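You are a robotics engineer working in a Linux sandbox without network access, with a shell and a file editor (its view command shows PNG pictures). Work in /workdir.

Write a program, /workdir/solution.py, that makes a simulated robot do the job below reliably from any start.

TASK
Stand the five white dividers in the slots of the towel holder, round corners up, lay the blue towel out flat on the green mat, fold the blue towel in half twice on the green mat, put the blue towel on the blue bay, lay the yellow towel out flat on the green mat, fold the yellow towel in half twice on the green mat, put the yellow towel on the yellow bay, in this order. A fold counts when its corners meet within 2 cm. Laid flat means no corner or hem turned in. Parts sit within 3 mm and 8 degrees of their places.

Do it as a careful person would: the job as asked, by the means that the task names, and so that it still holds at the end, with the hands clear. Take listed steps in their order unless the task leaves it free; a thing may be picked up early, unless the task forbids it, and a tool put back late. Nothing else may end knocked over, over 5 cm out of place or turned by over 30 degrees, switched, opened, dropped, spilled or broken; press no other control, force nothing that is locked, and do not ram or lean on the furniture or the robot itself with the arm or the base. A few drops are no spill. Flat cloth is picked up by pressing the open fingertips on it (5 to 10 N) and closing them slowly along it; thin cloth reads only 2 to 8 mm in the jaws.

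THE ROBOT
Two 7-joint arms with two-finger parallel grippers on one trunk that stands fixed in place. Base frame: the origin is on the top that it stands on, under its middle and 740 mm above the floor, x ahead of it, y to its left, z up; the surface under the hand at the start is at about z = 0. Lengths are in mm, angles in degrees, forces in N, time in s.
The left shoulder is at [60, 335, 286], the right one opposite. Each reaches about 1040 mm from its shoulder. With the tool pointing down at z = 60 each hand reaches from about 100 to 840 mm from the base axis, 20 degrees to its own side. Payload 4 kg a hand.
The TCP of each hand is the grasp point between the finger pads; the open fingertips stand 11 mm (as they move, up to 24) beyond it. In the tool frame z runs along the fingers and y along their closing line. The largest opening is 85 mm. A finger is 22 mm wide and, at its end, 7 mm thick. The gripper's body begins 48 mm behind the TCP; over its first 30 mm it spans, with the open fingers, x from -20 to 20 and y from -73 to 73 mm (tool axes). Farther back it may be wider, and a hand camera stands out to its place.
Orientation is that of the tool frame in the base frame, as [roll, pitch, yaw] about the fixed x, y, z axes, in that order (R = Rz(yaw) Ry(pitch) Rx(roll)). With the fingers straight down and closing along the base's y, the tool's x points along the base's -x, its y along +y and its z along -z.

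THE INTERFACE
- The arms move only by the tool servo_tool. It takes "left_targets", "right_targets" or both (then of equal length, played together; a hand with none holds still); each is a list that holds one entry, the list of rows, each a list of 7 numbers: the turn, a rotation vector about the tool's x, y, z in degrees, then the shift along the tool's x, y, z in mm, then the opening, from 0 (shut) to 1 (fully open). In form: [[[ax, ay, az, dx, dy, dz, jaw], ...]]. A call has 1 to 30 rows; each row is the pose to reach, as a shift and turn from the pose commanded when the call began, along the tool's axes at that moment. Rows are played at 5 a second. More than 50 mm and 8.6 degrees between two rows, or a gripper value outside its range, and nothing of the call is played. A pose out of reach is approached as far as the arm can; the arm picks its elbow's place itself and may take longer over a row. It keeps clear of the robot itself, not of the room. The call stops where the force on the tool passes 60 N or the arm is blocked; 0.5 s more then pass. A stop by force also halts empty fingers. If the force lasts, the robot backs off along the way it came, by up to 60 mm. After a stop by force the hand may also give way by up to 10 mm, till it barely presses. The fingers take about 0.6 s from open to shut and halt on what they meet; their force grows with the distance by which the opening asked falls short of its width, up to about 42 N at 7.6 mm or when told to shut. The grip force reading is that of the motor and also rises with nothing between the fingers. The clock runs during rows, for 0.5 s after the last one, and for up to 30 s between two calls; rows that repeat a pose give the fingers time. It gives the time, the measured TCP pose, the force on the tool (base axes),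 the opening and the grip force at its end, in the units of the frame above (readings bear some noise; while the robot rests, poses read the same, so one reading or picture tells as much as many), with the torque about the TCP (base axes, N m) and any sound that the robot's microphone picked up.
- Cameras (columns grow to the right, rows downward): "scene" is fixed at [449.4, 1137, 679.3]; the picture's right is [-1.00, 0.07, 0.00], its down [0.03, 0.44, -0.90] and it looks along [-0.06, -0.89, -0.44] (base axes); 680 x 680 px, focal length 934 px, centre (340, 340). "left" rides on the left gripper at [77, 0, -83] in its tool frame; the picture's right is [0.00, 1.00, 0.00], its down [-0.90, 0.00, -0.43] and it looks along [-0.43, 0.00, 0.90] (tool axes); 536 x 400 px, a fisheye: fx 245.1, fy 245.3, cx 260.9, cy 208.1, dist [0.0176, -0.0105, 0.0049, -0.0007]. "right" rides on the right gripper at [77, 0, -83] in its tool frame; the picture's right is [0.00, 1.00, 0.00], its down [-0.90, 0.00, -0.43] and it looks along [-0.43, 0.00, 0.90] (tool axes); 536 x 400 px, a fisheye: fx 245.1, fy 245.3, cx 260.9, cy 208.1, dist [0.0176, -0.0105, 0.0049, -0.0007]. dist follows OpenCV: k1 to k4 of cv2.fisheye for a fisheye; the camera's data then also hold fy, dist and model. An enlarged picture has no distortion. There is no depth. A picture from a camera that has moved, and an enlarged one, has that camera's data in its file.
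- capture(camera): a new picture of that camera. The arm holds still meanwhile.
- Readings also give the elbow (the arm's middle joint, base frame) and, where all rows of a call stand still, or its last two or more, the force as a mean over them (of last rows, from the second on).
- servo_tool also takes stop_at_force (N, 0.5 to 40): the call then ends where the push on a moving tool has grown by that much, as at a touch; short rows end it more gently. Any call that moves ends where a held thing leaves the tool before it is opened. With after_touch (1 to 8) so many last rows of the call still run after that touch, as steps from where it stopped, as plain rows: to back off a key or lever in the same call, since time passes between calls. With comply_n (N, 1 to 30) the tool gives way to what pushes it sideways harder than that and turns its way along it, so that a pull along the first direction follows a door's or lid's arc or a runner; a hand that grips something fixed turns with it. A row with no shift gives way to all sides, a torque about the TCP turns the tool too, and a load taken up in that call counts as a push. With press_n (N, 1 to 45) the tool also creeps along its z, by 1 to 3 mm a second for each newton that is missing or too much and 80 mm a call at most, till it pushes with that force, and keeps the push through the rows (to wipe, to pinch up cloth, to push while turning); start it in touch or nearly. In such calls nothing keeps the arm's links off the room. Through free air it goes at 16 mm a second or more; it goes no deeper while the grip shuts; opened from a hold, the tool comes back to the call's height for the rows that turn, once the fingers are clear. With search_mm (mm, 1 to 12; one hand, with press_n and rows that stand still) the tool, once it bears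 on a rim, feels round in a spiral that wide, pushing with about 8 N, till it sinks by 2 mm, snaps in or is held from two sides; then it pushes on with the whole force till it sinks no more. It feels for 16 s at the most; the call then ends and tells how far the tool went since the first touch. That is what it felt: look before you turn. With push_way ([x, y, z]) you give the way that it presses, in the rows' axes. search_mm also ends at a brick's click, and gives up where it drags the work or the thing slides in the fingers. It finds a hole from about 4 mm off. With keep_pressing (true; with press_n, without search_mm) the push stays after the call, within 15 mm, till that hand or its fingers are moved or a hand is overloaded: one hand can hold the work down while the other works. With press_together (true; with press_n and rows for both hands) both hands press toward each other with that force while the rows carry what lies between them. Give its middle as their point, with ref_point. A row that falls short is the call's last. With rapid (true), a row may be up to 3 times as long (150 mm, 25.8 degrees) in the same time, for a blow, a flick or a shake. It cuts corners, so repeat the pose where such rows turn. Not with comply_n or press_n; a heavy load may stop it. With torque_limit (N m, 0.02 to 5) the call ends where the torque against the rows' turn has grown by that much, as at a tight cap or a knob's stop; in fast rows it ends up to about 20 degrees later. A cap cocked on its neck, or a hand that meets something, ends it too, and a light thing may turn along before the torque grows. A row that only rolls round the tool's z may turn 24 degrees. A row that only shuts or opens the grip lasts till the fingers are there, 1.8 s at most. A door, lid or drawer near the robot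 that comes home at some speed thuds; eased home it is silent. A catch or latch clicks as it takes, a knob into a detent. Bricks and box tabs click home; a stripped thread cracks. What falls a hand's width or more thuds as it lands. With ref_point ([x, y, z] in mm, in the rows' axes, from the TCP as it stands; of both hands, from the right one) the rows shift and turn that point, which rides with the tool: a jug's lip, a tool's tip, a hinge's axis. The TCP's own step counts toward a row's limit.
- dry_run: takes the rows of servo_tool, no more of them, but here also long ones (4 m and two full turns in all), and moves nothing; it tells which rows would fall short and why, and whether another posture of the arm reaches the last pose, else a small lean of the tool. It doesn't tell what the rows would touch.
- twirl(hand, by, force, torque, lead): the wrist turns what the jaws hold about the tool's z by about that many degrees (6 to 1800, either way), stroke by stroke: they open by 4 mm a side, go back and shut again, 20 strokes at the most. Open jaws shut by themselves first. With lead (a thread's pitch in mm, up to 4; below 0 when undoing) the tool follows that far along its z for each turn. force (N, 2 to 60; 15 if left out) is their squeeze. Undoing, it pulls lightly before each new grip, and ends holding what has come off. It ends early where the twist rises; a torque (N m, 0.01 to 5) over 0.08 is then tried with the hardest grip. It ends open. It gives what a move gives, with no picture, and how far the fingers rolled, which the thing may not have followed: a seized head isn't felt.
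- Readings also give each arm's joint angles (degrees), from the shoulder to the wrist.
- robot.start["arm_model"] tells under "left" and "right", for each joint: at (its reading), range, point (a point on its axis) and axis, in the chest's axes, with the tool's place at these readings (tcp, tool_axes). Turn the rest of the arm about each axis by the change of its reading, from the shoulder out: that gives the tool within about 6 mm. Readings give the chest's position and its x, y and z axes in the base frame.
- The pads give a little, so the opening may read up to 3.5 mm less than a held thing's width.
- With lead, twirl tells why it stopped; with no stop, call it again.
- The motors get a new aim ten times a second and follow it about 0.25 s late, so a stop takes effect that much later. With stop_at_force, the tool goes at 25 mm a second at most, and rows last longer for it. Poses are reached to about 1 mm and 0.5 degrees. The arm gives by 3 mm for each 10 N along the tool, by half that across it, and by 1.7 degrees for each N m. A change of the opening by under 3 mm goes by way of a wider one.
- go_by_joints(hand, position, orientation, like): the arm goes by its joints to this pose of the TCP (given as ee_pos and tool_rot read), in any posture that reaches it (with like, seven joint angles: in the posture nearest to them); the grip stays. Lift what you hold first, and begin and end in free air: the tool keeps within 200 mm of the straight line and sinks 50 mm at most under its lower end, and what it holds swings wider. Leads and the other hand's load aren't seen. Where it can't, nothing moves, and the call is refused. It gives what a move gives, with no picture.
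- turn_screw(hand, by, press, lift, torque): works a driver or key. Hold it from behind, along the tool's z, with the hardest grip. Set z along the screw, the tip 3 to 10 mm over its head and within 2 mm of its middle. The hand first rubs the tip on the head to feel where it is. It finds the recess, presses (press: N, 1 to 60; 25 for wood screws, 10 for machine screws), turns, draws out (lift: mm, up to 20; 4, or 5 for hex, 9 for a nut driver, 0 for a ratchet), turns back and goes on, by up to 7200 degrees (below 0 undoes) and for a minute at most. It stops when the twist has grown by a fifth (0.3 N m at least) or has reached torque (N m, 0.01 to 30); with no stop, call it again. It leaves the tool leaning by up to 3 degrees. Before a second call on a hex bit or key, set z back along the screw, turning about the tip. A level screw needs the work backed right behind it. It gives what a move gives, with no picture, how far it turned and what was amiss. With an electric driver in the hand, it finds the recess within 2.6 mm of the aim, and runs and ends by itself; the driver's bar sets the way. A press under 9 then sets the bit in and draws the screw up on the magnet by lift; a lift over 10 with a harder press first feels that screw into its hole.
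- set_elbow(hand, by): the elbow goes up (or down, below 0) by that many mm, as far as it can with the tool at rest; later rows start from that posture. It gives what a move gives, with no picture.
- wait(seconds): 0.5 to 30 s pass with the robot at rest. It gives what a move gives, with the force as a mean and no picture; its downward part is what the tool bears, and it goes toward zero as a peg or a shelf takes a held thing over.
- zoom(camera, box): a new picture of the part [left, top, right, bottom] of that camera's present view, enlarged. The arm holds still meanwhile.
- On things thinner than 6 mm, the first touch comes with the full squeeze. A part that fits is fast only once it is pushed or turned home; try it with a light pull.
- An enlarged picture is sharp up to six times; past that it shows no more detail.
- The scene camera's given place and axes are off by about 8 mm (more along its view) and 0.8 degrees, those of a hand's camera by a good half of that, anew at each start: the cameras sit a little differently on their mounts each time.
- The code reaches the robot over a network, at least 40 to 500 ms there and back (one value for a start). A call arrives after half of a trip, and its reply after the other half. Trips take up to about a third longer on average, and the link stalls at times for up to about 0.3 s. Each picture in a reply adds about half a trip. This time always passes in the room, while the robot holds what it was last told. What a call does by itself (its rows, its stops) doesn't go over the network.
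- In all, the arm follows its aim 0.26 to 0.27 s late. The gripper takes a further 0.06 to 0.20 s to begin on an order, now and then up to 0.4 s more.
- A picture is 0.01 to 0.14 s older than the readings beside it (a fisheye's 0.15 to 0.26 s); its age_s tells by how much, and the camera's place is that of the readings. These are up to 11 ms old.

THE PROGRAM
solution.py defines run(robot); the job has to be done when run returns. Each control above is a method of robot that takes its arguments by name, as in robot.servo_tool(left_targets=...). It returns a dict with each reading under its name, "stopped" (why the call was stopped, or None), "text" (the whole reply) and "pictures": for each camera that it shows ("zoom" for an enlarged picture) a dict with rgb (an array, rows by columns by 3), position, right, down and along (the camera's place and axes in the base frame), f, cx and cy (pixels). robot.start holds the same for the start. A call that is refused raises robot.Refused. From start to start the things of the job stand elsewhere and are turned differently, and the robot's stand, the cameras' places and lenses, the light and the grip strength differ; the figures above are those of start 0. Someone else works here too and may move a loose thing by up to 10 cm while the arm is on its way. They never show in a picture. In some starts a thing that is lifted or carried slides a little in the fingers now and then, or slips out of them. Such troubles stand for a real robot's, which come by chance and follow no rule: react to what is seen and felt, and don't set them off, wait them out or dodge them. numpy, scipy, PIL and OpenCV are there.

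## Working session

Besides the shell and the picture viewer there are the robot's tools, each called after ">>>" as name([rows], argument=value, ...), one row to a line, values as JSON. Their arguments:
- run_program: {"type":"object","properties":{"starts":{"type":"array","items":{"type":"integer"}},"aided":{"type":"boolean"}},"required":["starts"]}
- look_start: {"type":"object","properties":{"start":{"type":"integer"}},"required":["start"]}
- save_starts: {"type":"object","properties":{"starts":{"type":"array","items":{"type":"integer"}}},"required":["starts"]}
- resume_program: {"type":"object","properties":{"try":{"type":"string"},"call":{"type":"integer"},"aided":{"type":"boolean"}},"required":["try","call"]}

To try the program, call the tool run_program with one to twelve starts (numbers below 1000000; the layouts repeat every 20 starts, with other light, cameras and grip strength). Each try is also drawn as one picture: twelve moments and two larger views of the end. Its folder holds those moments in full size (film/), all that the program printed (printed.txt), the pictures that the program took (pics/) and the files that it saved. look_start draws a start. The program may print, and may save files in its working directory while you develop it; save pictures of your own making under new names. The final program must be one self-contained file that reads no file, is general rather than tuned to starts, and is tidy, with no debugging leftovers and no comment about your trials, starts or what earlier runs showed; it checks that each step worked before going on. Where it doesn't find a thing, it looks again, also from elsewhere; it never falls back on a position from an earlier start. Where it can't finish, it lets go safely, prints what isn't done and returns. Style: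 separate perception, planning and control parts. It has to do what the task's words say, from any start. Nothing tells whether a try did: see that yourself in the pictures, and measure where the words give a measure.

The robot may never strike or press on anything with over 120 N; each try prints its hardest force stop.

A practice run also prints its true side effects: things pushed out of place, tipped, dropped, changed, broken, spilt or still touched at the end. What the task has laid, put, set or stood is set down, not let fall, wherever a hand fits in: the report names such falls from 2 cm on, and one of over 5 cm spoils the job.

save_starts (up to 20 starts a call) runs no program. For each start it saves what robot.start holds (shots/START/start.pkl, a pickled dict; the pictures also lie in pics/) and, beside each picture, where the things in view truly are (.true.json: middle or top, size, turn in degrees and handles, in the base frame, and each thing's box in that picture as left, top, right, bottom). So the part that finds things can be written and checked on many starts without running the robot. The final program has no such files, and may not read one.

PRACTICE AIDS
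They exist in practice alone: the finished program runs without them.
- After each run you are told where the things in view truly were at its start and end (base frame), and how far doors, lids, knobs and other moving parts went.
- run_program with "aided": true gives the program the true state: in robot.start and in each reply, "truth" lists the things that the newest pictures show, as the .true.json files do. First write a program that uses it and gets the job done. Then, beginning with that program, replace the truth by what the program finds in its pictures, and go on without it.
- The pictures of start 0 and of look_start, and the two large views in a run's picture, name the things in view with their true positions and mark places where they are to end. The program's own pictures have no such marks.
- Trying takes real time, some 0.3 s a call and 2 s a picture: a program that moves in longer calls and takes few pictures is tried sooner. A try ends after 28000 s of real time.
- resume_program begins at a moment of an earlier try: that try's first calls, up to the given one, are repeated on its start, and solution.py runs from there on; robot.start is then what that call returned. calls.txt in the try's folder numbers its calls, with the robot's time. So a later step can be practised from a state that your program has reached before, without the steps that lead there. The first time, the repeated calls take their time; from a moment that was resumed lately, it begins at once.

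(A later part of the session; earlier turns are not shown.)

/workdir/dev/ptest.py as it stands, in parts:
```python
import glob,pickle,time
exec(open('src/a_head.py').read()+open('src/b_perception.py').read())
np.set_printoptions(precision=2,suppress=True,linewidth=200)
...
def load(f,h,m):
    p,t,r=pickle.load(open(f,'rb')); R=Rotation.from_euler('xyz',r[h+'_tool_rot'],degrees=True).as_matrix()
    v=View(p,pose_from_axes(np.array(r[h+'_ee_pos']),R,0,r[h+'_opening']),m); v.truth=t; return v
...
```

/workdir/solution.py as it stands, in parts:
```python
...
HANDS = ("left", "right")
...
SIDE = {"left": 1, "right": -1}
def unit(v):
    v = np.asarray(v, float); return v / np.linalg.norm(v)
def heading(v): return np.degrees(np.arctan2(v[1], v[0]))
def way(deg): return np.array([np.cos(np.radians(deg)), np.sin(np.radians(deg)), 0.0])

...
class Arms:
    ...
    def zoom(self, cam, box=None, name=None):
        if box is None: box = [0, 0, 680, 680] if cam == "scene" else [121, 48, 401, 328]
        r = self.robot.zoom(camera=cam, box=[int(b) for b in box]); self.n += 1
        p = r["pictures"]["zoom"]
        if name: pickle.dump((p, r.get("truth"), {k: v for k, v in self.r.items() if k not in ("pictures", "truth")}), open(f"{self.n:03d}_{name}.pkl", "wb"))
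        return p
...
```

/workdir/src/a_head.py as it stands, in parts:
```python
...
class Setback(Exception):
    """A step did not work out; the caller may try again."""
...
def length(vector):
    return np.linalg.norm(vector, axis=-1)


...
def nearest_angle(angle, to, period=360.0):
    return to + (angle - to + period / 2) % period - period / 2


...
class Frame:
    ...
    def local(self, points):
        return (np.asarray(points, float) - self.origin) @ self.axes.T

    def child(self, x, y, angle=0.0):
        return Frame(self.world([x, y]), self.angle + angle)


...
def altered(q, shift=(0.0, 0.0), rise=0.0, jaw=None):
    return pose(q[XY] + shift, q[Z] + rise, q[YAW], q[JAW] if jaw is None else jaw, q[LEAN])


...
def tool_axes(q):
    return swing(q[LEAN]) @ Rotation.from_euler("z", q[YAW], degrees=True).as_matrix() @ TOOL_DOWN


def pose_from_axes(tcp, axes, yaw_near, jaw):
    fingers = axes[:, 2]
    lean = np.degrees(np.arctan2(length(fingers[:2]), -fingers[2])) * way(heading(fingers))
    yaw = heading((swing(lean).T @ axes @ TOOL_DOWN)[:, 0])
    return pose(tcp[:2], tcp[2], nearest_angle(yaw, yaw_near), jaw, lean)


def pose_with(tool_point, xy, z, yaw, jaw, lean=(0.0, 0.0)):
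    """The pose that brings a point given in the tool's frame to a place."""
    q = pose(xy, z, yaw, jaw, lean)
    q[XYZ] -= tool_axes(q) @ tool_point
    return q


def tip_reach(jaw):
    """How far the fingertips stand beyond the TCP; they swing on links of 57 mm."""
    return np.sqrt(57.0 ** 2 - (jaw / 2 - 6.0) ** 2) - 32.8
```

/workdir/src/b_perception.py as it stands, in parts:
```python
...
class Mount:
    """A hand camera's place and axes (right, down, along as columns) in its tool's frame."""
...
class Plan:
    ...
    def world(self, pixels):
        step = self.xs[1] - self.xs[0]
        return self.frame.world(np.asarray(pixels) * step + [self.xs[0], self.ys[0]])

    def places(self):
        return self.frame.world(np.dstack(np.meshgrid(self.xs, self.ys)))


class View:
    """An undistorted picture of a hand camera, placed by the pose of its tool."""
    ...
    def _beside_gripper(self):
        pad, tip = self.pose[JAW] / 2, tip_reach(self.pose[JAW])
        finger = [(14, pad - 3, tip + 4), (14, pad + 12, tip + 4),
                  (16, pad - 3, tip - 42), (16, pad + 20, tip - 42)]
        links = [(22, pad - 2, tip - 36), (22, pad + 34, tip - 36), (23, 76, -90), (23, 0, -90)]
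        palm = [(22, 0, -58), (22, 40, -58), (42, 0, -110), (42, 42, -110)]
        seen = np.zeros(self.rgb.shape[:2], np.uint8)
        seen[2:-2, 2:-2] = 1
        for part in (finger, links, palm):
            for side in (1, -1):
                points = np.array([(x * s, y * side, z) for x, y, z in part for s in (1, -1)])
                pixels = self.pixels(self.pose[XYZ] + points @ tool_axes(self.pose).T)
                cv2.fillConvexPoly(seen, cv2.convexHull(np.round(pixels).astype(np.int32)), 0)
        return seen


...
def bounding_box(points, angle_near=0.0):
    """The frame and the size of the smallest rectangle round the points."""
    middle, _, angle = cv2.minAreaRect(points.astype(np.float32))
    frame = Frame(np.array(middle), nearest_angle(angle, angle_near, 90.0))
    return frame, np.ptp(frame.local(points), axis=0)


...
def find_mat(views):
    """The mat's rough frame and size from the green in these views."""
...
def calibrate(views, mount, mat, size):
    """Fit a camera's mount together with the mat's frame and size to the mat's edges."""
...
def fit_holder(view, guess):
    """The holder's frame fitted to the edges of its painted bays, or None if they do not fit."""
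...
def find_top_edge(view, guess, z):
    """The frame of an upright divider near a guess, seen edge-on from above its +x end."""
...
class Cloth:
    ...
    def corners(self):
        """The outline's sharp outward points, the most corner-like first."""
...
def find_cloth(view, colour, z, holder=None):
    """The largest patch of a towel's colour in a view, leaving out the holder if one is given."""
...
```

View /workdir/pics/o.png

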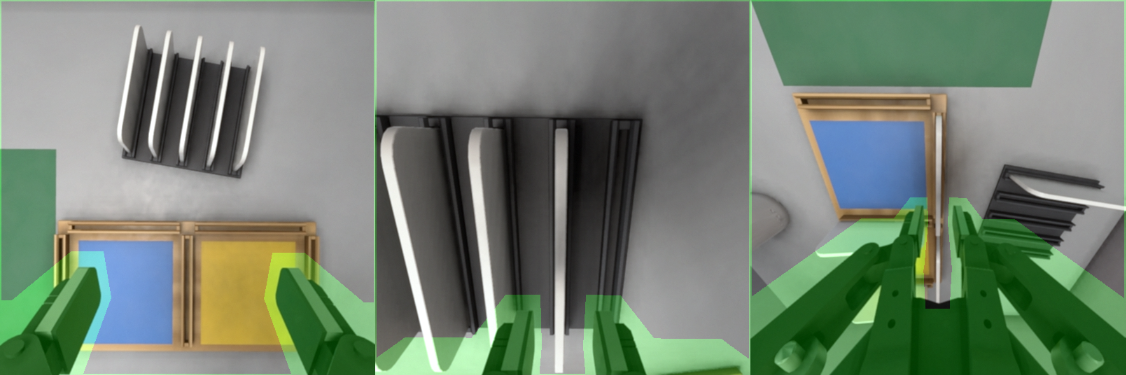

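```bash
cd /workdir/src && python3 - <<'EOF'
s=open('b_perception.py').read()
s=s.replace("links = [(22, pad - 2, tip - 36), (22, pad + 34, tip - 36), (23, 76, -90), (23, 0, -90)]","links = [(21, pad - 2, tip - 40), (21, pad + 24, tip - 40), (23, 74, -90), (23, 0, -90)]")
open('b_perception.py','w').write(s)
EOF
cat > c_planning.py <<'EOF'
# ---------------------------------------------------------------------------------------------
# Planning
# ---------------------------------------------------------------------------------------------

DIVIDER_HELD = 72.0      # from the TCP down to the lower edge of a freshly gripped divider
DIVIDER_JAW = 26.0       # fits between the dividers in their stand
CORNER_DEPTH, END_DEPTH, SPINE_DEPTH = 32.0, 38.0, 30.0
CORNER_LEAN, END_LEAN, SPINE_LEAN = 0.0, 10.0, 25.0
LAY_LEAN = 35.0
END_SHORT = 9.0
END_BIAS = 0.42
SPINE_JAW = 66.0
SPINE_PUSH = 10.0
PAT = 2.5
ARC = 0.38
BAY_TOUCH, BAY_END, BAY_Z = 55.0, -38.0, 30.0
FOLD_SHORT = 0.0


def yaw_for(hand, xy, yaw, wanted, period=180.0):
    """Among the yaws that repeat with this period, the nearest to `wanted` that the wrist allows."""
    middle = heading(xy - SHOULDER[hand][:2]) + 180.0 * SIDE[hand]
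    options = nearest_angle(yaw, middle, period) + period * np.array([-1, 0, 1])
    return min(options, key=lambda y: (abs(y - middle) > 168.0, abs(y - wanted)))


def within_reach(hand, q):
    """Lean the hand about its fingertips where the wrist would come too near its shoulder."""
    tip = np.array([0.0, 0.0, tip_reach(q[JAW])])
    place = q[XYZ] + tool_axes(q) @ tip
    toward = unit(SHOULDER[hand][:2] - q[XY])
    for _ in range(6):
        wrist = q[XYZ] - WRIST_TO_TCP * tool_axes(q)[:, 2]
        lack = WRIST_NEAREST - length(wrist - SHOULDER[hand])
        if lack < 0.5:
            break
        lean = q[LEAN] + toward * np.degrees(lack / WRIST_TO_TCP)
        q = pose_with(tip, place[:2], place[2], q[YAW], q[JAW], lean)
    return q


def rows_through(start, waypoints, step):
    """Rows that lead the hands together through waypoints, each a dict of hand to pose."""
    rows, here = [], dict(start)
    for waypoint in waypoints:
        there = {**here, **waypoint}
        count = 1
        for hand in there:
            change = there[hand] - here[hand]
            turn = np.hypot(change[YAW], length(change[LEAN]))
            turn += 0.4 * min(abs(change[YAW]), length(change[LEAN]))
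            count = max(count, length(change[XYZ]) / step, turn / 7.6, abs(change[JAW]) / 12.0)
        for share in np.linspace(0.0, 1.0, int(np.ceil(count)) + 1)[1:]:
            rows.append({h: here[h] + (there[h] - here[h]) * share for h in there})
        here = there
    return rows


def together(paths):
    """Waypoints from equally long lists of poses, one list for each hand."""
    return [dict(zip(paths, poses)) for poses in zip(*paths.values())]


def rest_pose(hand):
    return pose(SHOULDER[hand][:2] + [350.0, 50.0 * SIDE[hand]], 300.0, 135.0 * SIDE[hand], OPEN)


def overhead_pose(mount, xy, height, yaw, pitch=13.0):
    """The camera straight above a place, pitched so that the open fingers stay out of the way."""
    return pose_with(mount.place, xy, height, yaw, OPEN, pitch * way(yaw + 180))


def calibration_poses(hand, mount, mat):
    """Views of the mat that differ in place, height and yaw."""
    side = SIDE[hand]
    views = ((0, 190, 430, 90, 4), (60, -60, 290, 120, 25), (-40, 20, 440, 180, 10),
             (130, 30, 330, 200, 30), (0, 120, 400, 270, 25), (10, -90, 380, 250, 20))
    return [overhead_pose(mount, mat.origin + [x, y * side], z, yaw * side, pitch)
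            for x, y, z, yaw, pitch in views]


def divider_pose(frame, bottom, jaw, tilt=0.0, shift=0.0):
    """The hand on a divider whose +x bottom corner is at this height, that end tilted down."""
    corner = np.array([DIVIDER_LENGTH / 2, 0.0, DIVIDER_HELD])
    return pose_with(corner, frame.world([DIVIDER_LENGTH / 2 + shift, 0.0]), bottom,
                     frame.angle - 180.0, jaw, -tilt * way(frame.angle))


@dataclass
class Hold:
    """A hand at a point of a towel's edge, its jaws closing along the way into the cloth."""
    edge: np.ndarray
    inward: float
    yaw: float

    def finger_at(self, finger, depth, z, jaw, lean=0.0):
        """The inner (+1) or outer (-1) fingertip this far inside the edge, leaning inward."""
        side = finger * np.sign(way(self.yaw + 90) @ way(self.inward))
        tip = np.array([0.0, side * jaw / 2, tip_reach(jaw)])
        return pose_with(tip, self.edge + depth * way(self.inward), z, self.yaw, jaw,
                         lean * way(self.inward))


def pinch_path(hold, depth, layers, lean, clearance):
    """The inner fingertip rests on the cloth while the outer one closes in from beyond the edge."""
    jaws = np.r_[np.ones(3), np.linspace(1.0, 0.0, 11), np.zeros(2)] * (depth + clearance)
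    return [hold.finger_at(1, depth, max(layers * LAYER, (jaw + FINGER_THICKNESS) * np.sin(np.radians(lean)) + 2), jaw, lean) for jaw in jaws]


def spine_path(hold):
    """The outer finger slides under the round spine; the inner one comes down on all layers."""
    low = 1.0 + FINGER_THICKNESS * np.sin(np.radians(SPINE_LEAN))
    shares = np.r_[np.linspace(0.0, 1.0, 14), np.ones(2)]
    return [hold.finger_at(-1, -8.0 + (SPINE_PUSH + 8.0) * min(1.0, 2.5 * s), low, SPINE_JAW * (1 - s), SPINE_LEAN)
            for s in shares]


def corner_release_path(hold, layers):
    """Open outward, sweep the standing corner over with the inner finger and pat it flat."""
    top, jaw = layers * LAYER, 24.0
    return [hold.finger_at(1, CORNER_DEPTH, top + 7, jaw), hold.finger_at(1, 8.0, top + 6, jaw),
            hold.finger_at(1, 8.0, top - PAT, jaw), hold.finger_at(1, 8.0, top - PAT, jaw),
            hold.finger_at(1, 8.0, top + 15, jaw)]


def arc(start, end, sag=(0.0, 0.0)):
    """The way of an edge that is folded over: low enough not to drag the half that stays."""
    span = length(end[XY] - start[XY])
    shares = (1 - np.cos(np.linspace(0.0, np.pi, 25)[1:])) / 2
    heights = np.abs(np.sin(np.pi * shares)) ** 0.8
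    return [altered(start + (end - start) * share, np.multiply(sag, height), ARC * span * height)
            for share, height in zip(shares, heights)]


def inward_at(quad, index):
    return heading(unit(quad[index - 1] - quad[index]) + unit(quad[(index + 1) % 4] - quad[index]))


EOF
cat > d_control.py <<'EOF'
# ---------------------------------------------------------------------------------------------
# Control
# ---------------------------------------------------------------------------------------------

class Arms:
    """The two arms with their grippers and cameras."""

    def __init__(self, robot):
        self.robot = robot
        self.reading = robot.start
        self.jaw = {hand: min(OPEN, self.opening(hand)) for hand in HANDS}
        self.lens = {hand: robot.start["pictures"][hand] for hand in HANDS}
        self.mount = {}
        for hand, lens in self.lens.items():
            q = self.pose(hand)
            camera = np.column_stack([lens["right"], lens["down"], lens["along"]])
            self.mount[hand] = Mount(tool_axes(q).T @ (lens["position"] - q[XYZ]),
                                     tool_axes(q).T @ camera)

    def pose(self, hand):
        tcp = np.array(self.reading[f"{hand}_ee_pos"], float)
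        axes = Rotation.from_euler("xyz", self.reading[f"{hand}_tool_rot"], degrees=True)
        wrist = self.reading[f"{hand}_joint angles"][6]
        yaw_near = heading(tcp - SHOULDER[hand]) + SIDE[hand] * (180.0 - wrist)
        return pose_from_axes(tcp, axes.as_matrix(), yaw_near, self.jaw[hand])

    def opening(self, hand):
        return self.reading[f"{hand}_opening"]

    def holds(self, hand):
        return self.jaw[hand] == 0 and self.opening(hand) > 0.9

    def move(self, waypoints, step=45.0, **options):
        """Go through the waypoints; True if a stop asked for with stop_at_force ended the move."""
        origin = {hand: self.pose(hand) for hand in HANDS if any(hand in w for w in waypoints)}
        rows = rows_through(origin, waypoints, step)
        rows = rows_through(origin, [{h: within_reach(h, q) for h, q in row.items()}
                                     for row in rows], 49.0)
        for first in range(0, len(rows), 30):
            batch = rows[first:first + 30]
            targets = {f"{hand}_targets": [[self._row(origin[hand], row[hand]) for row in batch]]
                       for hand in origin}
            self.reading = self.robot.servo_tool(**targets, **options)
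            origin = batch[-1]
            self.jaw.update({hand: q[JAW] for hand, q in origin.items()})
            stopped = self.reading["stopped"]
            if stopped and "stop_at_force" in options and "force" in stopped:
                return True
            if stopped:
                raise Setback(stopped)
        slack = 30.0 if "press_n" in options else 15.0
        for hand, goal in origin.items():
            if length(self.pose(hand)[XYZ] - goal[XYZ]) > slack:
                raise Setback(f"the {hand} hand fell short of its goal")
        return False

    def go(self, hand, *poses, **options):
        return self.move([{hand: q} for q in poses], **options)

    def travel(self, goals, height=TRAVEL_Z, **options):
        """Go to the goals, over whatever stands on the table."""
        paths = {}
        for hand, goal in goals.items():
            here = self.pose(hand)
            paths[hand] = [altered(here, rise=max(0.0, height - here[Z])),
                           altered(goal, rise=max(0.0, height - goal[Z])), goal]
        self.move(together(paths), **options)

    def settle(self, hand, goal):
        """Take out what a long move has left of its error."""
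        for _ in range(2):
            if length(self.pose(hand)[XYZ] - goal[XYZ]) > 0.5:
                self.go(hand, goal, goal)

    def rest(self, *hands):
        away = [h for h in hands if length(self.pose(h)[XYZ] - rest_pose(h)[XYZ]) > 20]
        if away:
            self.travel({hand: rest_pose(hand) for hand in away})

    def look(self, hand, spread=35.0):
        """A view of what lies straight below the hand's camera, about `spread` degrees each way."""
        self.reading = self.robot.wait(seconds=0.5)
        q, lens, mount = self.pose(hand), self.lens[hand], self.mount[hand]
        below = -(tool_axes(q) @ mount.axes)[2]
        middle = [lens["cx"], lens["cy"]] + lens["f"] * np.arccos(below[2]) * unit(below[:2])
        size = np.array(lens["rgb"].shape[1::-1])
        half = min(lens["f"] * np.radians(spread), size.min() / 2)
        middle = np.clip(middle, half, size - half)
        box = [int(round(edge)) for edge in (*(middle - half), *(middle + half))]
        return View(self.robot.zoom(camera=hand, box=box)["pictures"]["zoom"], q, mount)

    def look_from(self, hand, xy, height, yaw=None, spread=35.0):
        yaw = 135.0 * SIDE[hand] if yaw is None else yaw
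        self.travel({hand: overhead_pose(self.mount[hand], xy, height, yaw)}, height=130.0)
        return self.look(hand, spread)

    @staticmethod
    def _row(origin, q):
        back = tool_axes(origin).T
        turn = Rotation.from_matrix(back @ tool_axes(q)).as_rotvec(degrees=True)
        shift = back @ (q[XYZ] - origin[XYZ])
        return [float(v) for v in (*turn, *shift, np.clip(q[JAW] / OPEN, 0.0, 1.0))]


EOF
cat > e_job.py <<'EOF'
# ---------------------------------------------------------------------------------------------
# The job
# ---------------------------------------------------------------------------------------------

def lookouts(hand):
    """Places to look down from, on this hand's side of the table first."""
    return [np.array([x, y * SIDE[hand]]) for x, y in ((440.0, 300.0), (380.0, 0.0),
                                                      (600.0, 380.0), (330.0, 420.0), (600.0, 0.0))]


class Table:
    """Where the mat and the holder are; finding the mat also calibrates the hand cameras."""

    def __init__(self, arms):
        self.arms = arms
        arms.travel({h: overhead_pose(arms.mount[h], lookouts(h)[0], 480.0, 90.0 * SIDE[h], 0.0)
                     for h in HANDS})
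        found = find_mat([arms.look(hand, 40.0) for hand in HANDS])
        if not found:
            raise Setback("the green mat is not in view")
        self.mat, self.mat_size = found
        for hand, other in (HANDS, HANDS[::-1]):
            views = []
            for q in calibration_poses(hand, arms.mount[hand], self.mat):
                arms.move([{hand: q, other: rest_pose(other)}])
                views.append(arms.look(hand, 38.0))
            arms.mount[hand], self.mat, self.mat_size = calibrate(views, arms.mount[hand], *find_mat(views))
            arms.rest(hand)
        self.holder = self.search("right", find_holder, "towel holder")

    def search(self, hand, finder, name):
        for place in lookouts(hand):
            found = finder(self.arms.look_from(hand, place, 450.0, 180.0 * SIDE[hand]))
            if found:
                return found
        raise Setback(f"the {name} is not in view")


class Dividers:
    """Moves the dividers from their stand into the holder's slots with the right hand."""
    hand = "right"

    def __init__(self, arms, table):
        self.arms, self.table = arms, table
        self.places = []

    def fill(self, slot):
        for _ in range(5):
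            try:
                self._take()
                self._insert(slot)
                return
            except Setback as setback:
                print(f"divider: {setback}")
                self.arms.go(self.hand, altered(self.arms.pose(self.hand), jaw=DIVIDER_JAW))
        raise Setback("a divider could not be stood in its slot")

    def _sight(self, guess, floor):
        """Look at a place from above and return the frame of the divider that stands there."""
        for _ in range(3):
            self.arms.travel({self.hand: divider_pose(guess.child(3.0, 0.0), floor + 72, DIVIDER_JAW)}, height=140.0)
            found = find_top_edge(self.arms.look(self.hand, 30.0), guess, floor + DIVIDER_HEIGHT)
            if not found:
                return None
            along, across = np.abs(guess.local(found.origin))
            if along < 6 and across < 2.5 and abs(found.angle - guess.angle) < 2:
                break
            guess = found
        return found

    def _next_divider(self):
        for _ in range(3):
            while self.places:
                found = self._sight(self.places[0], STAND_FLOOR)
                if found:
                    self.places = [found.child(0.0, STAND_PITCH * i) for i in range(len(self.places))]
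                    return found
                self.places.pop(0)
            stand = self.table.search(self.hand, find_stand, "divider stand")
            self.places = [stand.child(0.0, STAND_PITCH * i) for i in range(-2, 3)]
        raise Setback("no divider is left in the stand")

    def _take(self):
        arms, hand = self.arms, self.hand
        divider = self._next_divider()
        grip = divider_pose(divider, STAND_FLOOR, DIVIDER_JAW)
        arms.go(hand, altered(grip, rise=34), step=20.0)
        if arms.go(hand, grip, step=5.0, stop_at_force=5.0):
            arms.go(hand, altered(grip, rise=70))
            raise Setback("the fingers met something on their way down")
        arms.settle(hand, grip)
        arms.go(hand, *[altered(grip, jaw=0.0)] * 3)
        self.offset = divider.local(arms.pose(hand)[XY])[0]
        if not 2.0 < arms.opening(hand) < 9.0:
            raise Setback("no divider between the fingers")
        arms.go(hand, altered(arms.pose(hand), rise=TRAVEL_Z - grip[Z]), step=20.0)

    def _insert(self, slot):
        arms, hand, table = self.arms, self.hand, self.table
        arms.go(hand, divider_pose(table.holder.child(*slot), TRAVEL_Z - DIVIDER_HELD, 0.0), step=35.0)
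        holder = fit_holder(arms.look(hand, 36.0), table.holder)
        if not holder:
            raise Setback("the holder is not where it was")
        table.holder = holder
        place = holder.child(*slot)
        aim = place.child(self.offset, 0.0)
        above = divider_pose(aim, HOLDER_RAIL + 16, 0.0)
        arms.go(hand, above, step=20.0)
        arms.settle(hand, above)
        arms.go(hand, divider_pose(aim, HOLDER_FLOOR - 5, 0.0), step=3.0, stop_at_force=5.0)
        print("seat", arms.pose(hand)[Z] - DIVIDER_HELD - HOLDER_FLOOR)
        if arms.pose(hand)[Z] - DIVIDER_HELD > HOLDER_FLOOR + 4:
            self._feel_in(aim)
        if not arms.holds(hand):
            raise Setback("the divider left the fingers")
        arms.go(hand, *[altered(arms.pose(hand), jaw=DIVIDER_JAW)] * 2)
        standing = self._sight(place, HOLDER_FLOOR)
        print("standing", standing and (place.local(standing.origin), standing.angle - place.angle))
        self.places.pop(0)

    def _feel_in(self, aim):
        """Dip one corner into the slot, slide it to the slot's end, then lower the other corner."""
        arms, hand, tilt = self.arms, self.hand, 6.0
        bottom = arms.pose(hand)[Z] - DIVIDER_HELD
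        arms.go(hand, divider_pose(aim, bottom + 18, 0.0), divider_pose(aim, bottom + 18, 0.0, tilt, -5.0), step=8.0)
        arms.go(hand, divider_pose(aim, HOLDER_FLOOR - 8, 0.0, tilt, -5.0), step=3.0, stop_at_force=4.0)
        floor = arms.pose(hand)[Z] - divider_pose(aim, 0.0, 0.0, tilt)[Z]
        arms.go(hand, divider_pose(aim, floor + 2.5, 0.0, tilt, -5.0))
        touched = arms.go(hand, divider_pose(aim, floor + 2.5, 0.0, tilt, 7.0), step=0.6, stop_at_force=1.5)
        shift = (arms.pose(hand)[XY] - divider_pose(aim, 0.0, 0.0, tilt)[XY]) @ way(aim.angle)
        print("feel", floor, touched, shift)
        if not touched:
            raise Setback("the divider's corner is not in the slot")
        shift -= 0.3
        arms.go(hand, divider_pose(aim, floor + 2.5, 0.0, tilt, shift), divider_pose(aim, floor + 2.5, 0.0, 0.0, shift),
                divider_pose(aim, floor - 8, 0.0, 0.0, shift), step=2.0, stop_at_force=7.0)
        print("seat2", arms.pose(hand)[Z] - DIVIDER_HELD - floor)


class Towel:
    """Spreads one towel on the mat, folds it twice and lays it in its bay."""

    def __init__(self, arms, table, colour):
        self.arms, self.table, self.colour = arms, table, colour
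        self.work = table.mat.child(12.0, 0.0)
        self.place = None

    def _outline(self, view, z):
        return find_cloth(view, self.colour, z, self.table.holder)

    def _survey(self, hand, z, height=430.0, spread=30.0):
        """The towel's whole outline, seen from straight above."""
        self.arms.rest(*(h for h in HANDS if h != hand))
        cloth = None
        for yaw, extra in ((180.0, 0.0), (180.0, 40.0), (120.0, 80.0), (230.0, 80.0)):
            if self.place is None:
                self.place = self.table.search(hand, lambda v: self._outline(v, z), f"{self.colour} towel").middle
            view = self.arms.look_from(hand, self.place, height + extra, self.work.angle + yaw * SIDE[hand], spread)
            cloth = self._outline(view, z)
            self.place = cloth.middle if cloth else None
            if cloth and not cloth.hidden.any() and length(cloth.middle - view.eye[:2]) < 60:
                break
        if not cloth:
            raise Setback(f"the {self.colour} towel is not in view")
        return cloth

    def _pinch(self, holds, depth, layers, lean=0.0, clearance=9.0):
        paths = together({h: pinch_path(hold, depth, layers, lean, clearance) for h, hold in holds.items()})
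        self.arms.travel({h: altered(q, rise=40) for h, q in paths[0].items()}, height=130.0)
        self.arms.move(paths[:2], step=12.0)
        self.arms.move(paths, press_n=7.0)
        if not all(map(self.arms.holds, holds)):
            raise Setback("the pinch caught no cloth")

    def _pinch_corner(self, hand, corner, wanted_yaw):
        """Look at a corner from close above, then pinch it."""
        yaw = yaw_for(hand, corner.tip, corner.inward - 90, wanted_yaw)
        cloth = self._outline(self.arms.look_from(hand, corner.tip, 235.0, yaw), LAYER)
        near = [c for c in (cloth.corners() if cloth else []) if length(c.tip - corner.tip) < 30]
        if not near:
            raise Setback("the corner is not where it was")
        corner = near[0]
        print("corner", corner)
        hold = Hold(corner.tip, corner.inward, yaw_for(hand, corner.tip, corner.inward - 90, yaw))
        self._pinch({hand: hold}, CORNER_DEPTH + 2, 1, CORNER_LEAN)
        return hold

    def _hang_and_trail(self, cloth, yaw):
        """Let the towel hang from the left hand, then trail it down on the mat as a kite."""
        arms, work = self.arms, self.work
        here, clear = arms.pose("left"), TOWEL_SIDE * np.sqrt(2) + 75
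        arms.go("left", altered(here, rise=40), pose(cloth.middle, 290.0, here[YAW], 0.0),
                pose(cloth.middle, clear, here[YAW], 0.0), step=30.0)
        start = pose(work.world([-175, 20]), clear - 15, yaw, 0.0)
        arms.go("left", altered(start, rise=15), *[start] * 6, pose(work.world([-145, 20]), clear - 80, yaw, 0.0),
                pose(work.world([240, 20]), 35.0, yaw, 0.0), step=25.0)

    def _take_two_corners(self, cloth):
        arms, work = self.arms, self.work
        hold = self._pinch_corner("left", cloth.corners()[0], 90.0)
        yaw = work.angle + (90.0 if way(hold.yaw + 90) @ way(hold.inward) > 0 else 270.0)
        for _ in range(3):
            self._hang_and_trail(cloth, yaw)
            held = arms.pose("left")[XY]
            cloth = self._outline(arms.look_from("right", work.world([20, -90]), 400.0, work.angle - 180), LAYER)
            if not cloth:
                raise Setback("the trailed towel is not in view")
            self.place = cloth.middle
            for c in cloth.corners():
                span, bearing = length(held - c.tip), heading(held - c.tip)
                print("side", c, span, nearest_angle(c.inward - bearing, 0))
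                if abs(span - (TOWEL_SIDE - 30)) < 28 and 22 < nearest_angle(c.inward - bearing, 0) < 68 and c.doubt < 4:
                    self._pinch_corner("right", c, bearing - 225)
                    return
            arms.rest("right")
            yaw = 2 * work.angle + 360 - yaw
        raise Setback("no second corner came free")

    def _lay_down(self):
        """Lift the two held corners, draw the edge between them taut and trail the towel flat."""
        arms, work = self.arms, self.work
        now = {h: arms.pose(h) for h in HANDS}
        edge = now["left"][XY] - now["right"][XY]
        turn = work.angle + 90 - heading(edge)
        square = {h: nearest_angle(work.angle + 90, now[h][YAW] + turn, 180.0) for h in HANDS}

        def across(x, z, width, splay):
            return {h: pose(work.world([x, SIDE[h] * width / 2]), z, square[h] + SIDE[h] * splay, 0.0)
                    for h in HANDS}

        slack = TOWEL_SIDE - 80
        middle = (now["left"][XY] + now["right"][XY]) / 2
        raised = {h: pose(middle + unit(edge) * SIDE[h] * slack / 2, 200.0, now[h][YAW], 0.0) for h in HANDS}
        arms.move([{h: altered(now[h], rise=25) for h in HANDS}, raised] + [across(-60, 340, slack, 15)] * 3, step=25.0)
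        if not arms.move([across(-60, 340, TOWEL_SIDE - 10, 15)], step=2.0, stop_at_force=2.0):
            raise Setback("the two corners are not neighbours")
        width = length(arms.pose("left")[XY] - arms.pose("right")[XY]) - 3
        print("width", width)
        arms.move([across(-180, 310, width, 15)] * 5, step=25.0)
        arms.move([across(-120, 245, width, 15), across(width / 2 - 30, 70, width, 20)], step=20.0)
        arms.move([across(width / 2, 34, width, 45)], step=10.0)
        self._release_corners({h: work.angle + 180 + 45 * SIDE[h] for h in HANDS}, 1)
        self.place = work.origin

    def _release_corners(self, inwards, layers):
        paths = {}
        for hand, inward in inwards.items():
            q = self.arms.pose(hand)
            paths[hand] = corner_release_path(Hold(q[XY] - CORNER_DEPTH * way(inward), inward, q[YAW]), layers)
        self.arms.move(together(paths), step=6.0)

    def spread(self):
        self._take_two_corners(self._survey("left", 2 * LAYER))
        self._lay_down()
        cloth = self._survey("left", LAYER)
        print("flat", cloth.quad(self.work.angle).tolist(), cloth.area ** .5, [round(c.doubt, 1) for c in cloth.corners()])
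        return cloth

    def fold_once(self, cloth):
        """Both hands carry the near corners over to the far ones."""
        arms = self.arms
        quad = cloth.quad(self.work.angle)
        ends = {"left": (3, 2), "right": (0, 1)}
        holds, goals = {}, {}
        for hand, (near, far) in ends.items():
            inward = inward_at(quad, near)
            holds[hand] = Hold(quad[near], inward, yaw_for(hand, quad[near], inward - 90, 45.0 * SIDE[hand]))
            inward = inward_at(quad, far)
            goals[hand] = Hold(quad[far] - FOLD_SHORT * way(self.work.angle), inward, nearest_angle(inward - 90, holds[hand].yaw + 90 * SIDE[hand], 180.0))
        self._pinch(holds, CORNER_DEPTH, 1, CORNER_LEAN)
        paths = {h: arc(arms.pose(h), goals[h].finger_at(1, CORNER_DEPTH, 2 * LAYER + 4, 0.0),
                        -3 * SIDE[h] * way(self.work.angle + 90)) for h in HANDS}
        arms.move(together(paths))
        self._release_corners({h: goals[h].inward for h in HANDS}, 2)
        self.place = (quad[1] + quad[2] + 2 * cloth.middle) / 4
        cloth = self._survey("left", 2 * LAYER, 360.0, 27.0)
        print("half", cloth.quad(self.work.angle).tolist(), bounding_box(cloth.points))
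        return cloth

    def fold_again(self, cloth):
        """The left hand carries the strip's right end over to its left end."""
        arms, hand = self.arms, "left"
        quad = cloth.quad(self.work.angle)
        start, end = (quad[far] + END_BIAS * (quad[near] - quad[far]) for near, far in ((0, 1), (3, 2)))
        along = heading(end - start)
        hold = Hold(start, along, yaw_for(hand, start, along - 90, 180.0))
        goal = Hold(end, along + 180, hold.yaw)
        self._pinch({hand: hold}, END_DEPTH, 2, END_LEAN, 11.0)
        low = 2 * LAYER + 4 + FINGER_THICKNESS * np.sin(np.radians(LAY_LEAN))
        depth = END_DEPTH + END_SHORT
        arms.go(hand, *arc(arms.pose(hand), goal.finger_at(-1, depth, low + 3, 0.0, LAY_LEAN)))
        arms.go(hand, *[goal.finger_at(-1, depth - 6, low, 34.0, LAY_LEAN)] * 2,
                goal.finger_at(-1, -12.0, low + 4, 34.0, LAY_LEAN), step=7.0)
        self.place = (quad[2] + quad[3] + 2 * cloth.middle) / 4
        cloth = self._survey("right", 3 * LAYER, 300.0, 24.0)
        print("quarter", cloth.quad(self.work.angle).tolist(), bounding_box(cloth.points))
        return cloth

    def put_away(self, cloth):
        """Carry the folded towel by its spine and trail it into its bay, spine to the open front."""
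        arms, hand = self.arms, "right"
        box, size = bounding_box(cloth.points, self.work.angle)
        edge = box.world([0.0, -size[1] / 2])
        hold = Hold(edge, box.angle + 90, yaw_for(hand, edge, box.angle, -180.0))
        path = spine_path(hold)
        arms.travel({hand: altered(path[0], rise=45)}, height=130.0)
        arms.go(hand, path[0], path[0], step=12.0)
        arms.settle(hand, path[0])
        arms.go(hand, *path)
        print("spine", arms.opening(hand))
        hang = size[1]
        arms.go(hand, hold.finger_at(-1, 25, 50, 0.0, SPINE_LEAN), hold.finger_at(-1, 0.8 * hang, hang, 0.0),
                hold.finger_at(-1, 0.8 * hang, hang + 105, 0.0), step=15.0)
        bay = self.table.holder.child(*BAYS[self.colour])
        goal = Hold(bay.origin, bay.angle, hold.yaw + nearest_angle(bay.angle - hold.inward, 0.0))
        arms.go(hand, *[goal.finger_at(-1, BAY_TOUCH, hang + 105, 0.0)] * 3, step=25.0)
        arms.go(hand, goal.finger_at(-1, BAY_TOUCH, HOLDER_FLOOR + hang, 0.0), step=18.0)
        arms.go(hand, goal.finger_at(-1, BAY_TOUCH, HOLDER_FLOOR + hang - 15, 0.0),
                goal.finger_at(-1, BAY_TOUCH - 45, HOLDER_FLOOR + hang - 45, 0.0),
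                goal.finger_at(-1, BAY_END, HOLDER_FLOOR + BAY_Z, 0.0), step=9.0)
        arms.go(hand, *[goal.finger_at(1, BAY_END + 8, HOLDER_FLOOR + BAY_Z + 4, 55.0)] * 2,
                goal.finger_at(1, BAY_END - 10, HOLDER_FLOOR + BAY_Z + 20, 55.0), step=6.0)
        view = arms.look_from(hand, bay.origin, 330.0, bay.angle - 180, 24.0)


def run(robot):
    arms = Arms(robot)
    table = Table(arms)
    dividers = Dividers(arms, table)
    for slot in SLOTS:
        dividers.fill(slot)
    for colour in COLOURS:
        towel = Towel(arms, table, colour)
        towel.put_away(towel.fold_again(towel.fold_once(towel.spread())))
    arms.rest(*HANDS)
COLOURS = ("blue", "yellow")
EOF
cat > ../dev/harness.py <<'EOF'


# ======================= development harness (not part of the final program) ====================
import builtins, pickle, sys, time, traceback
np.set_printoptions(precision=1, suppress=True, linewidth=250, legacy="1.25")
_LOG = []
def _fmt(a):
    if isinstance(a, (float, np.floating)): return "%.1f" % a
    if isinstance(a, (list, tuple, np.ndarray)): return "[" + " ".join(_fmt(v) for v in a) + "]"
    if hasattr(a, "__dataclass_fields__"): return _fmt([getattr(a, k) for k in a.__dataclass_fields__])
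    return str(a)
def print(*a):
    with open("log.txt", "a") as f: builtins.print("#", len(_LOG), *map(_fmt, a), file=f)
class _Robot:
    def __init__(self, robot):
        self._r = robot; self.start = robot.start; self.Refused = robot.Refused; self.hook = None
    def __getattr__(self, name):
        def call(**kw):
            st = [f.name for f in traceback.extract_stack()[:-1] if f.filename == traceback.extract_stack()[-1].filename]
            where = "/".join(n for n in st if n not in ("run", "move", "go", "_run", "<lambda>"))
            if self.hook: kw = self.hook(self._r, name, kw, where) or kw
            r = getattr(self._r, name)(**kw)
            keep = {k: v for k, v in r.items() if k not in ("pictures", "text")}
            keep["pictures"] = {c: {k: v for k, v in p.items() if k != "rgb"} for c, p in r.get("pictures", {}).items()}
            extra = [l for l in r["text"].split("\n") if not l.startswith(("left_", "right_", "chest", "clock", "left joints", "right joints", "hardest", "stops so")) and "as much as was asked" not in l and "times;" not in l and l != "taken"]
            _LOG.append((name, where, kw, keep))
            if extra: print("NOTE", where, extra)
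            return r
        return call
_real_run = run
def run(robot):
    t0 = time.time()
    key = min(_STARTS, key=lambda k: np.linalg.norm(np.subtract(_STARTS[k], robot.start["left_ee_pos"] + robot.start["right_ee_pos"])))
    var = {**_VARIANTS.get("all", {}), **_VARIANTS.get(key, {})}
    print("variant", key, var); globals().update(var)
    wrapped = _Robot(robot)
    try:
        globals().get("_custom_run", _real_run)(wrapped)
    except Exception:
        print("CRASH", traceback.format_exc())
    finally:
        print("real", time.time() - t0)
        pickle.dump((_LOG, {k: v for k, v in robot.start.items()}), open("calls.pk", "wb"))
EOF
cat > ../dev/build.py <<'EOF'
"""build.py final | build.py '<variants dict>' [extra file]"""
import sys, glob, pickle
src = "".join(open(f).read() for f in sorted(glob.glob('/workdir/src/[a-e]_*.py')))
if sys.argv[1] != 'final':
    S = {}
    for i in range(20):
        s = pickle.load(open(f'/workdir/shots/{i}/start.pkl', 'rb')); S[i] = list(s['left_ee_pos']) + list(s['right_ee_pos'])
    src += open('/workdir/dev/harness.py').read() + f"\n_STARTS = {S!r}\n_VARIANTS = {sys.argv[1]}\n"
    for f in sys.argv[2:]: src += open(f).read()
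compile(src, 'solution.py', 'exec')
open('/workdir/solution.py', 'w').write(src)
EOF
cd ..; python3 dev/build.py '{}'
```

```text
(no output)
```

>>> run_program(starts=[1,3,4], aided=true)

```text
start 1: the program ran to its end; ended at 15 s after 10 calls; force stops 0; side effects: none; picture: runs/012_start1/film.png
truly, at the start (base frame, mm): white divider middle [578.0, -422.0, 44.0], turned -9.0 degrees; white divider middle [584.0, -380.0, 44.0], turned -9.0 degrees; white divider middle [591.0, -339.0, 44.0], turned -9.0 degrees; white divider middle [598.0, -297.0, 44.0], turned -9.0 degrees; white divider middle [605.0, -256.0, 44.0], turned -9.0 degrees; blue towel middle [281.0, 348.0, 23.0], its own corners [[221.0, 386.0, 3.0], [297.0, 330.0, 4.0], [364.0, 234.0, 12.0], [226.0, 411.0, 38.0]], 27% lying open; green mat top [365.0, 60.0, 0.0], turned -90.0 degrees; blue bay top [305.0, -237.0, 12.0], turned -90.0 degrees; yellow towel middle [481.0, 348.0, 23.0], its own corners [[421.0, 386.0, 3.0], [497.0, 330.0, 4.0], [566.0, 236.0, 12.0], [426.0, 409.0, 37.0]], 27% lying open; yellow bay top [305.0, -433.0, 12.0], turned -90.0 degrees; wooden towel holder middle [315.0, -335.0, 13.0], turned -90.0 degrees; divider stand middle [591.0, -339.0, 9.0], turned -9.0 degrees
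truly, at the end (base frame, mm): white divider middle [578.0, -422.0, 44.0], turned -9.0 degrees; white divider middle [584.0, -380.0, 44.0], turned -9.0 degrees; white divider middle [591.0, -339.0, 44.0], turned -9.0 degrees; white divider middle [598.0, -297.0, 44.0], turned -9.0 degrees; white divider middle [605.0, -256.0, 44.0], turned -9.0 degrees; blue towel middle [281.0, 348.0, 23.0], its own corners [[221.0, 386.0, 3.0], [297.0, 330.0, 4.0], [364.0, 234.0, 12.0], [226.0, 411.0, 38.0]], 27% lying open; green mat top [365.0, 60.0, 0.0], turned -90.0 degrees; blue bay top [305.0, -237.0, 12.0], turned -90.0 degrees; yellow towel middle [481.0, 348.0, 23.0], its own corners [[421.0, 386.0, 3.0], [497.0, 330.0, 4.0], [566.0, 236.0, 12.0], [426.0, 409.0, 37.0]], 27% lying open; yellow bay top [305.0, -433.0, 12.0], turned -90.0 degrees; wooden towel holder middle [315.0, -335.0, 13.0], turned -90.0 degrees; divider stand middle [591.0, -339.0, 9.0], turned -9.0 degrees
solution.py:692: RuntimeWarning: invalid value encountered in arccos
  middle = [lens["cx"], lens["cy"]] + lens["f"] * np.arccos(below[2]) * unit(below[:2])

start 3: the program ran to its end; ended at 44 s after 29 calls; force stops 0; side effects: none; picture: runs/012_start3/film.png
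truly, at the start (base frame, mm): white divider middle [599.0, -400.0, 44.0], turned -1.0 degrees; white divider middle [600.0, -358.0, 44.0], turned -1.0 degrees; white divider middle [600.0, -316.0, 44.0], turned -1.0 degrees; white divider middle [601.0, -274.0, 44.0], turned -1.0 degrees; white divider middle [602.0, -232.0, 44.0], turned -1.0 degrees; blue towel middle [281.0, 348.0, 23.0], its own corners [[221.0, 386.0, 3.0], [297.0, 330.0, 4.0], [364.0, 234.0, 12.0], [226.0, 411.0, 38.0]], 27% lying open; green mat top [365.0, 60.0, 0.0], turned -90.0 degrees; blue bay top [305.0, -237.0, 12.0], turned -90.0 degrees; yellow towel middle [481.0, 348.0, 23.0], its own corners [[421.0, 386.0, 3.0], [497.0, 330.0, 4.0], [566.0, 236.0, 12.0], [426.0, 409.0, 37.0]], 27% lying open; yellow bay top [305.0, -433.0, 12.0], turned -90.0 degrees; divider stand middle [600.0, -316.0, 9.0], turned -1.0 degrees; wooden towel holder middle [315.0, -335.0, 13.0], turned -90.0 degrees
truly, at the end (base frame, mm): white divider middle [599.0, -400.0, 44.0], turned -1.0 degrees; white divider middle [600.0, -358.0, 44.0], turned -1.0 degrees; white divider middle [600.0, -316.0, 44.0], turned -1.0 degrees; white divider middle [601.0, -274.0, 44.0], turned -1.0 degrees; white divider middle [602.0, -232.0, 44.0], turned -1.0 degrees; blue towel middle [281.0, 348.0, 23.0], its own corners [[221.0, 386.0, 3.0], [297.0, 330.0, 4.0], [364.0, 234.0, 12.0], [226.0, 411.0, 38.0]], 27% lying open; green mat top [365.0, 60.0, 0.0], turned -90.0 degrees; blue bay top [305.0, -237.0, 12.0], turned -90.0 degrees; yellow towel middle [481.0, 348.0, 23.0], its own corners [[421.0, 386.0, 3.0], [497.0, 330.0, 4.0], [566.0, 236.0, 12.0], [426.0, 409.0, 37.0]], 27% lying open; yellow bay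 top [305.0, -433.0, 12.0], turned -90.0 degrees
solution.py:692: RuntimeWarning: invalid value encountered in arccos
  middle = [lens["cx"], lens["cy"]] + lens["f"] * np.arccos(below[2]) * unit(below[:2])

start 4: the program ran to its end; ended at 195 s after 128 calls; force stops 0; side effects: none; picture: runs/012_start4/film.png
truly, at the start (base frame, mm): white divider middle [559.0, -425.0, 44.0], turned 7.0 degrees; white divider middle [554.0, -383.0, 44.0], turned 7.0 degrees; white divider middle [548.0, -342.0, 44.0], turned 7.0 degrees; white divider middle [543.0, -300.0, 44.0], turned 7.0 degrees; white divider middle [538.0, -258.0, 44.0], turned 7.0 degrees; blue towel middle [281.0, 348.0, 23.0], its own corners [[221.0, 386.0, 3.0], [297.0, 330.0, 4.0], [364.0, 234.0, 12.0], [226.0, 411.0, 38.0]], 27% lying open; green mat top [365.0, 60.0, 0.0], turned -90.0 degrees; blue bay top [305.0, -237.0, 12.0], turned -90.0 degrees; yellow towel middle [481.0, 348.0, 23.0], its own corners [[421.0, 386.0, 3.0], [497.0, 330.0, 4.0], [566.0, 236.0, 12.0], [426.0, 409.0, 37.0]], 27% lying open; yellow bay top [305.0, -433.0, 12.0], turned -90.0 degrees; divider stand middle [548.0, -342.0, 9.0], turned 7.0 degrees; wooden towel holder middle [315.0, -335.0, 13.0], turned -90.0 degrees
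truly, at the end (base frame, mm): white divider middle [311.0, -530.0, 50.0], turned 0.0 degrees; white divider middle [555.0, -387.0, 44.0], turned 7.0 degrees; white divider middle [408.0, -433.0, 50.0], turned 90.0 degrees; white divider middle [543.0, -300.0, 44.0], turned 7.0 degrees; white divider middle [538.0, -258.0, 44.0], turned 7.0 degrees; blue towel middle [281.0, 348.0, 23.0], its own corners [[221.0, 386.0, 3.0], [297.0, 330.0, 4.0], [364.0, 234.0, 12.0], [226.0, 411.0, 38.0]], 27% lying open; green mat top [365.0, 60.0, 0.0], turned -90.0 degrees; blue bay top [305.0, -238.0, 12.0], turned -90.0 degrees; yellow towel middle [481.0, 348.0, 23.0], its own corners [[421.0, 386.0, 3.0], [497.0, 330.0, 4.0], [566.0, 236.0, 12.0], [426.0, 409.0, 37.0]], 27% lying open; divider stand middle [548.0, -342.0, 9.0], turned 7.0 degrees; wooden towel holder middle [315.0, -335.0, 13.0], turned -90.0 degrees
```

```bash
cd /workdir; cut -c1-220 runs/012_start1/log.txt; grep -h "NOTE\|CRASH\|real\|divider" runs/012_start[34]/log.txt | cut -c1-220
```

```text
# 0 variant 1 {}
# 10 CRASH Traceback (most recent call last):
  File "solution.py", line 1085, in run
    globals().get("_custom_run", _real_run)(wrapped)
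    ~~~~~~~~~~~~~~~~~~~~~~~~~~~~~~~~~~~~~~~^^^^^^^^^
  File "solution.py", line 1039, in run
    table = Table(arms)
  File "solution.py", line 737, in __init__
    views.append(arms.look(hand, 38.0))
                 ~~~~~~~~~^^^^^^^^^^^^
  File "solution.py", line 696, in look
    box = [int(round(edge)) for edge in (*(middle - half), *(middle + half))]
               ~~~~~^^^^^^
ValueError: cannot convert float NaN to integer

# 10 real 8.9
# 29 CRASH Traceback (most recent call last):
    globals().get("_custom_run", _real_run)(wrapped)
# 29 real 27.6
# 77 NOTE fill/_take [stopped in row 6 (right hand): the held thing left the tool; the commanded pose is now the measured one]
# 77 divider: stopped in row 6 (right hand): the held thing left the tool; the commanded pose is now the measured one
# 97 NOTE fill/_insert [stopped in row 1 (right hand): the held thing left the tool; the commanded pose is now the measured one]
# 97 divider: stopped in row 1 (right hand): the held thing left the tool; the commanded pose is now the measured one
# 109 divider: no divider between the fingers
# 118 divider: no divider between the fingers
# 127 divider: no divider between the fingers
# 128 CRASH Traceback (most recent call last):
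    globals().get("_custom_run", _real_run)(wrapped)
    dividers.fill(slot)
    raise Setback("a divider could not be stood in its slot")
<run_path>.Setback: a divider could not be stood in its slot
# 128 real 121.0
```

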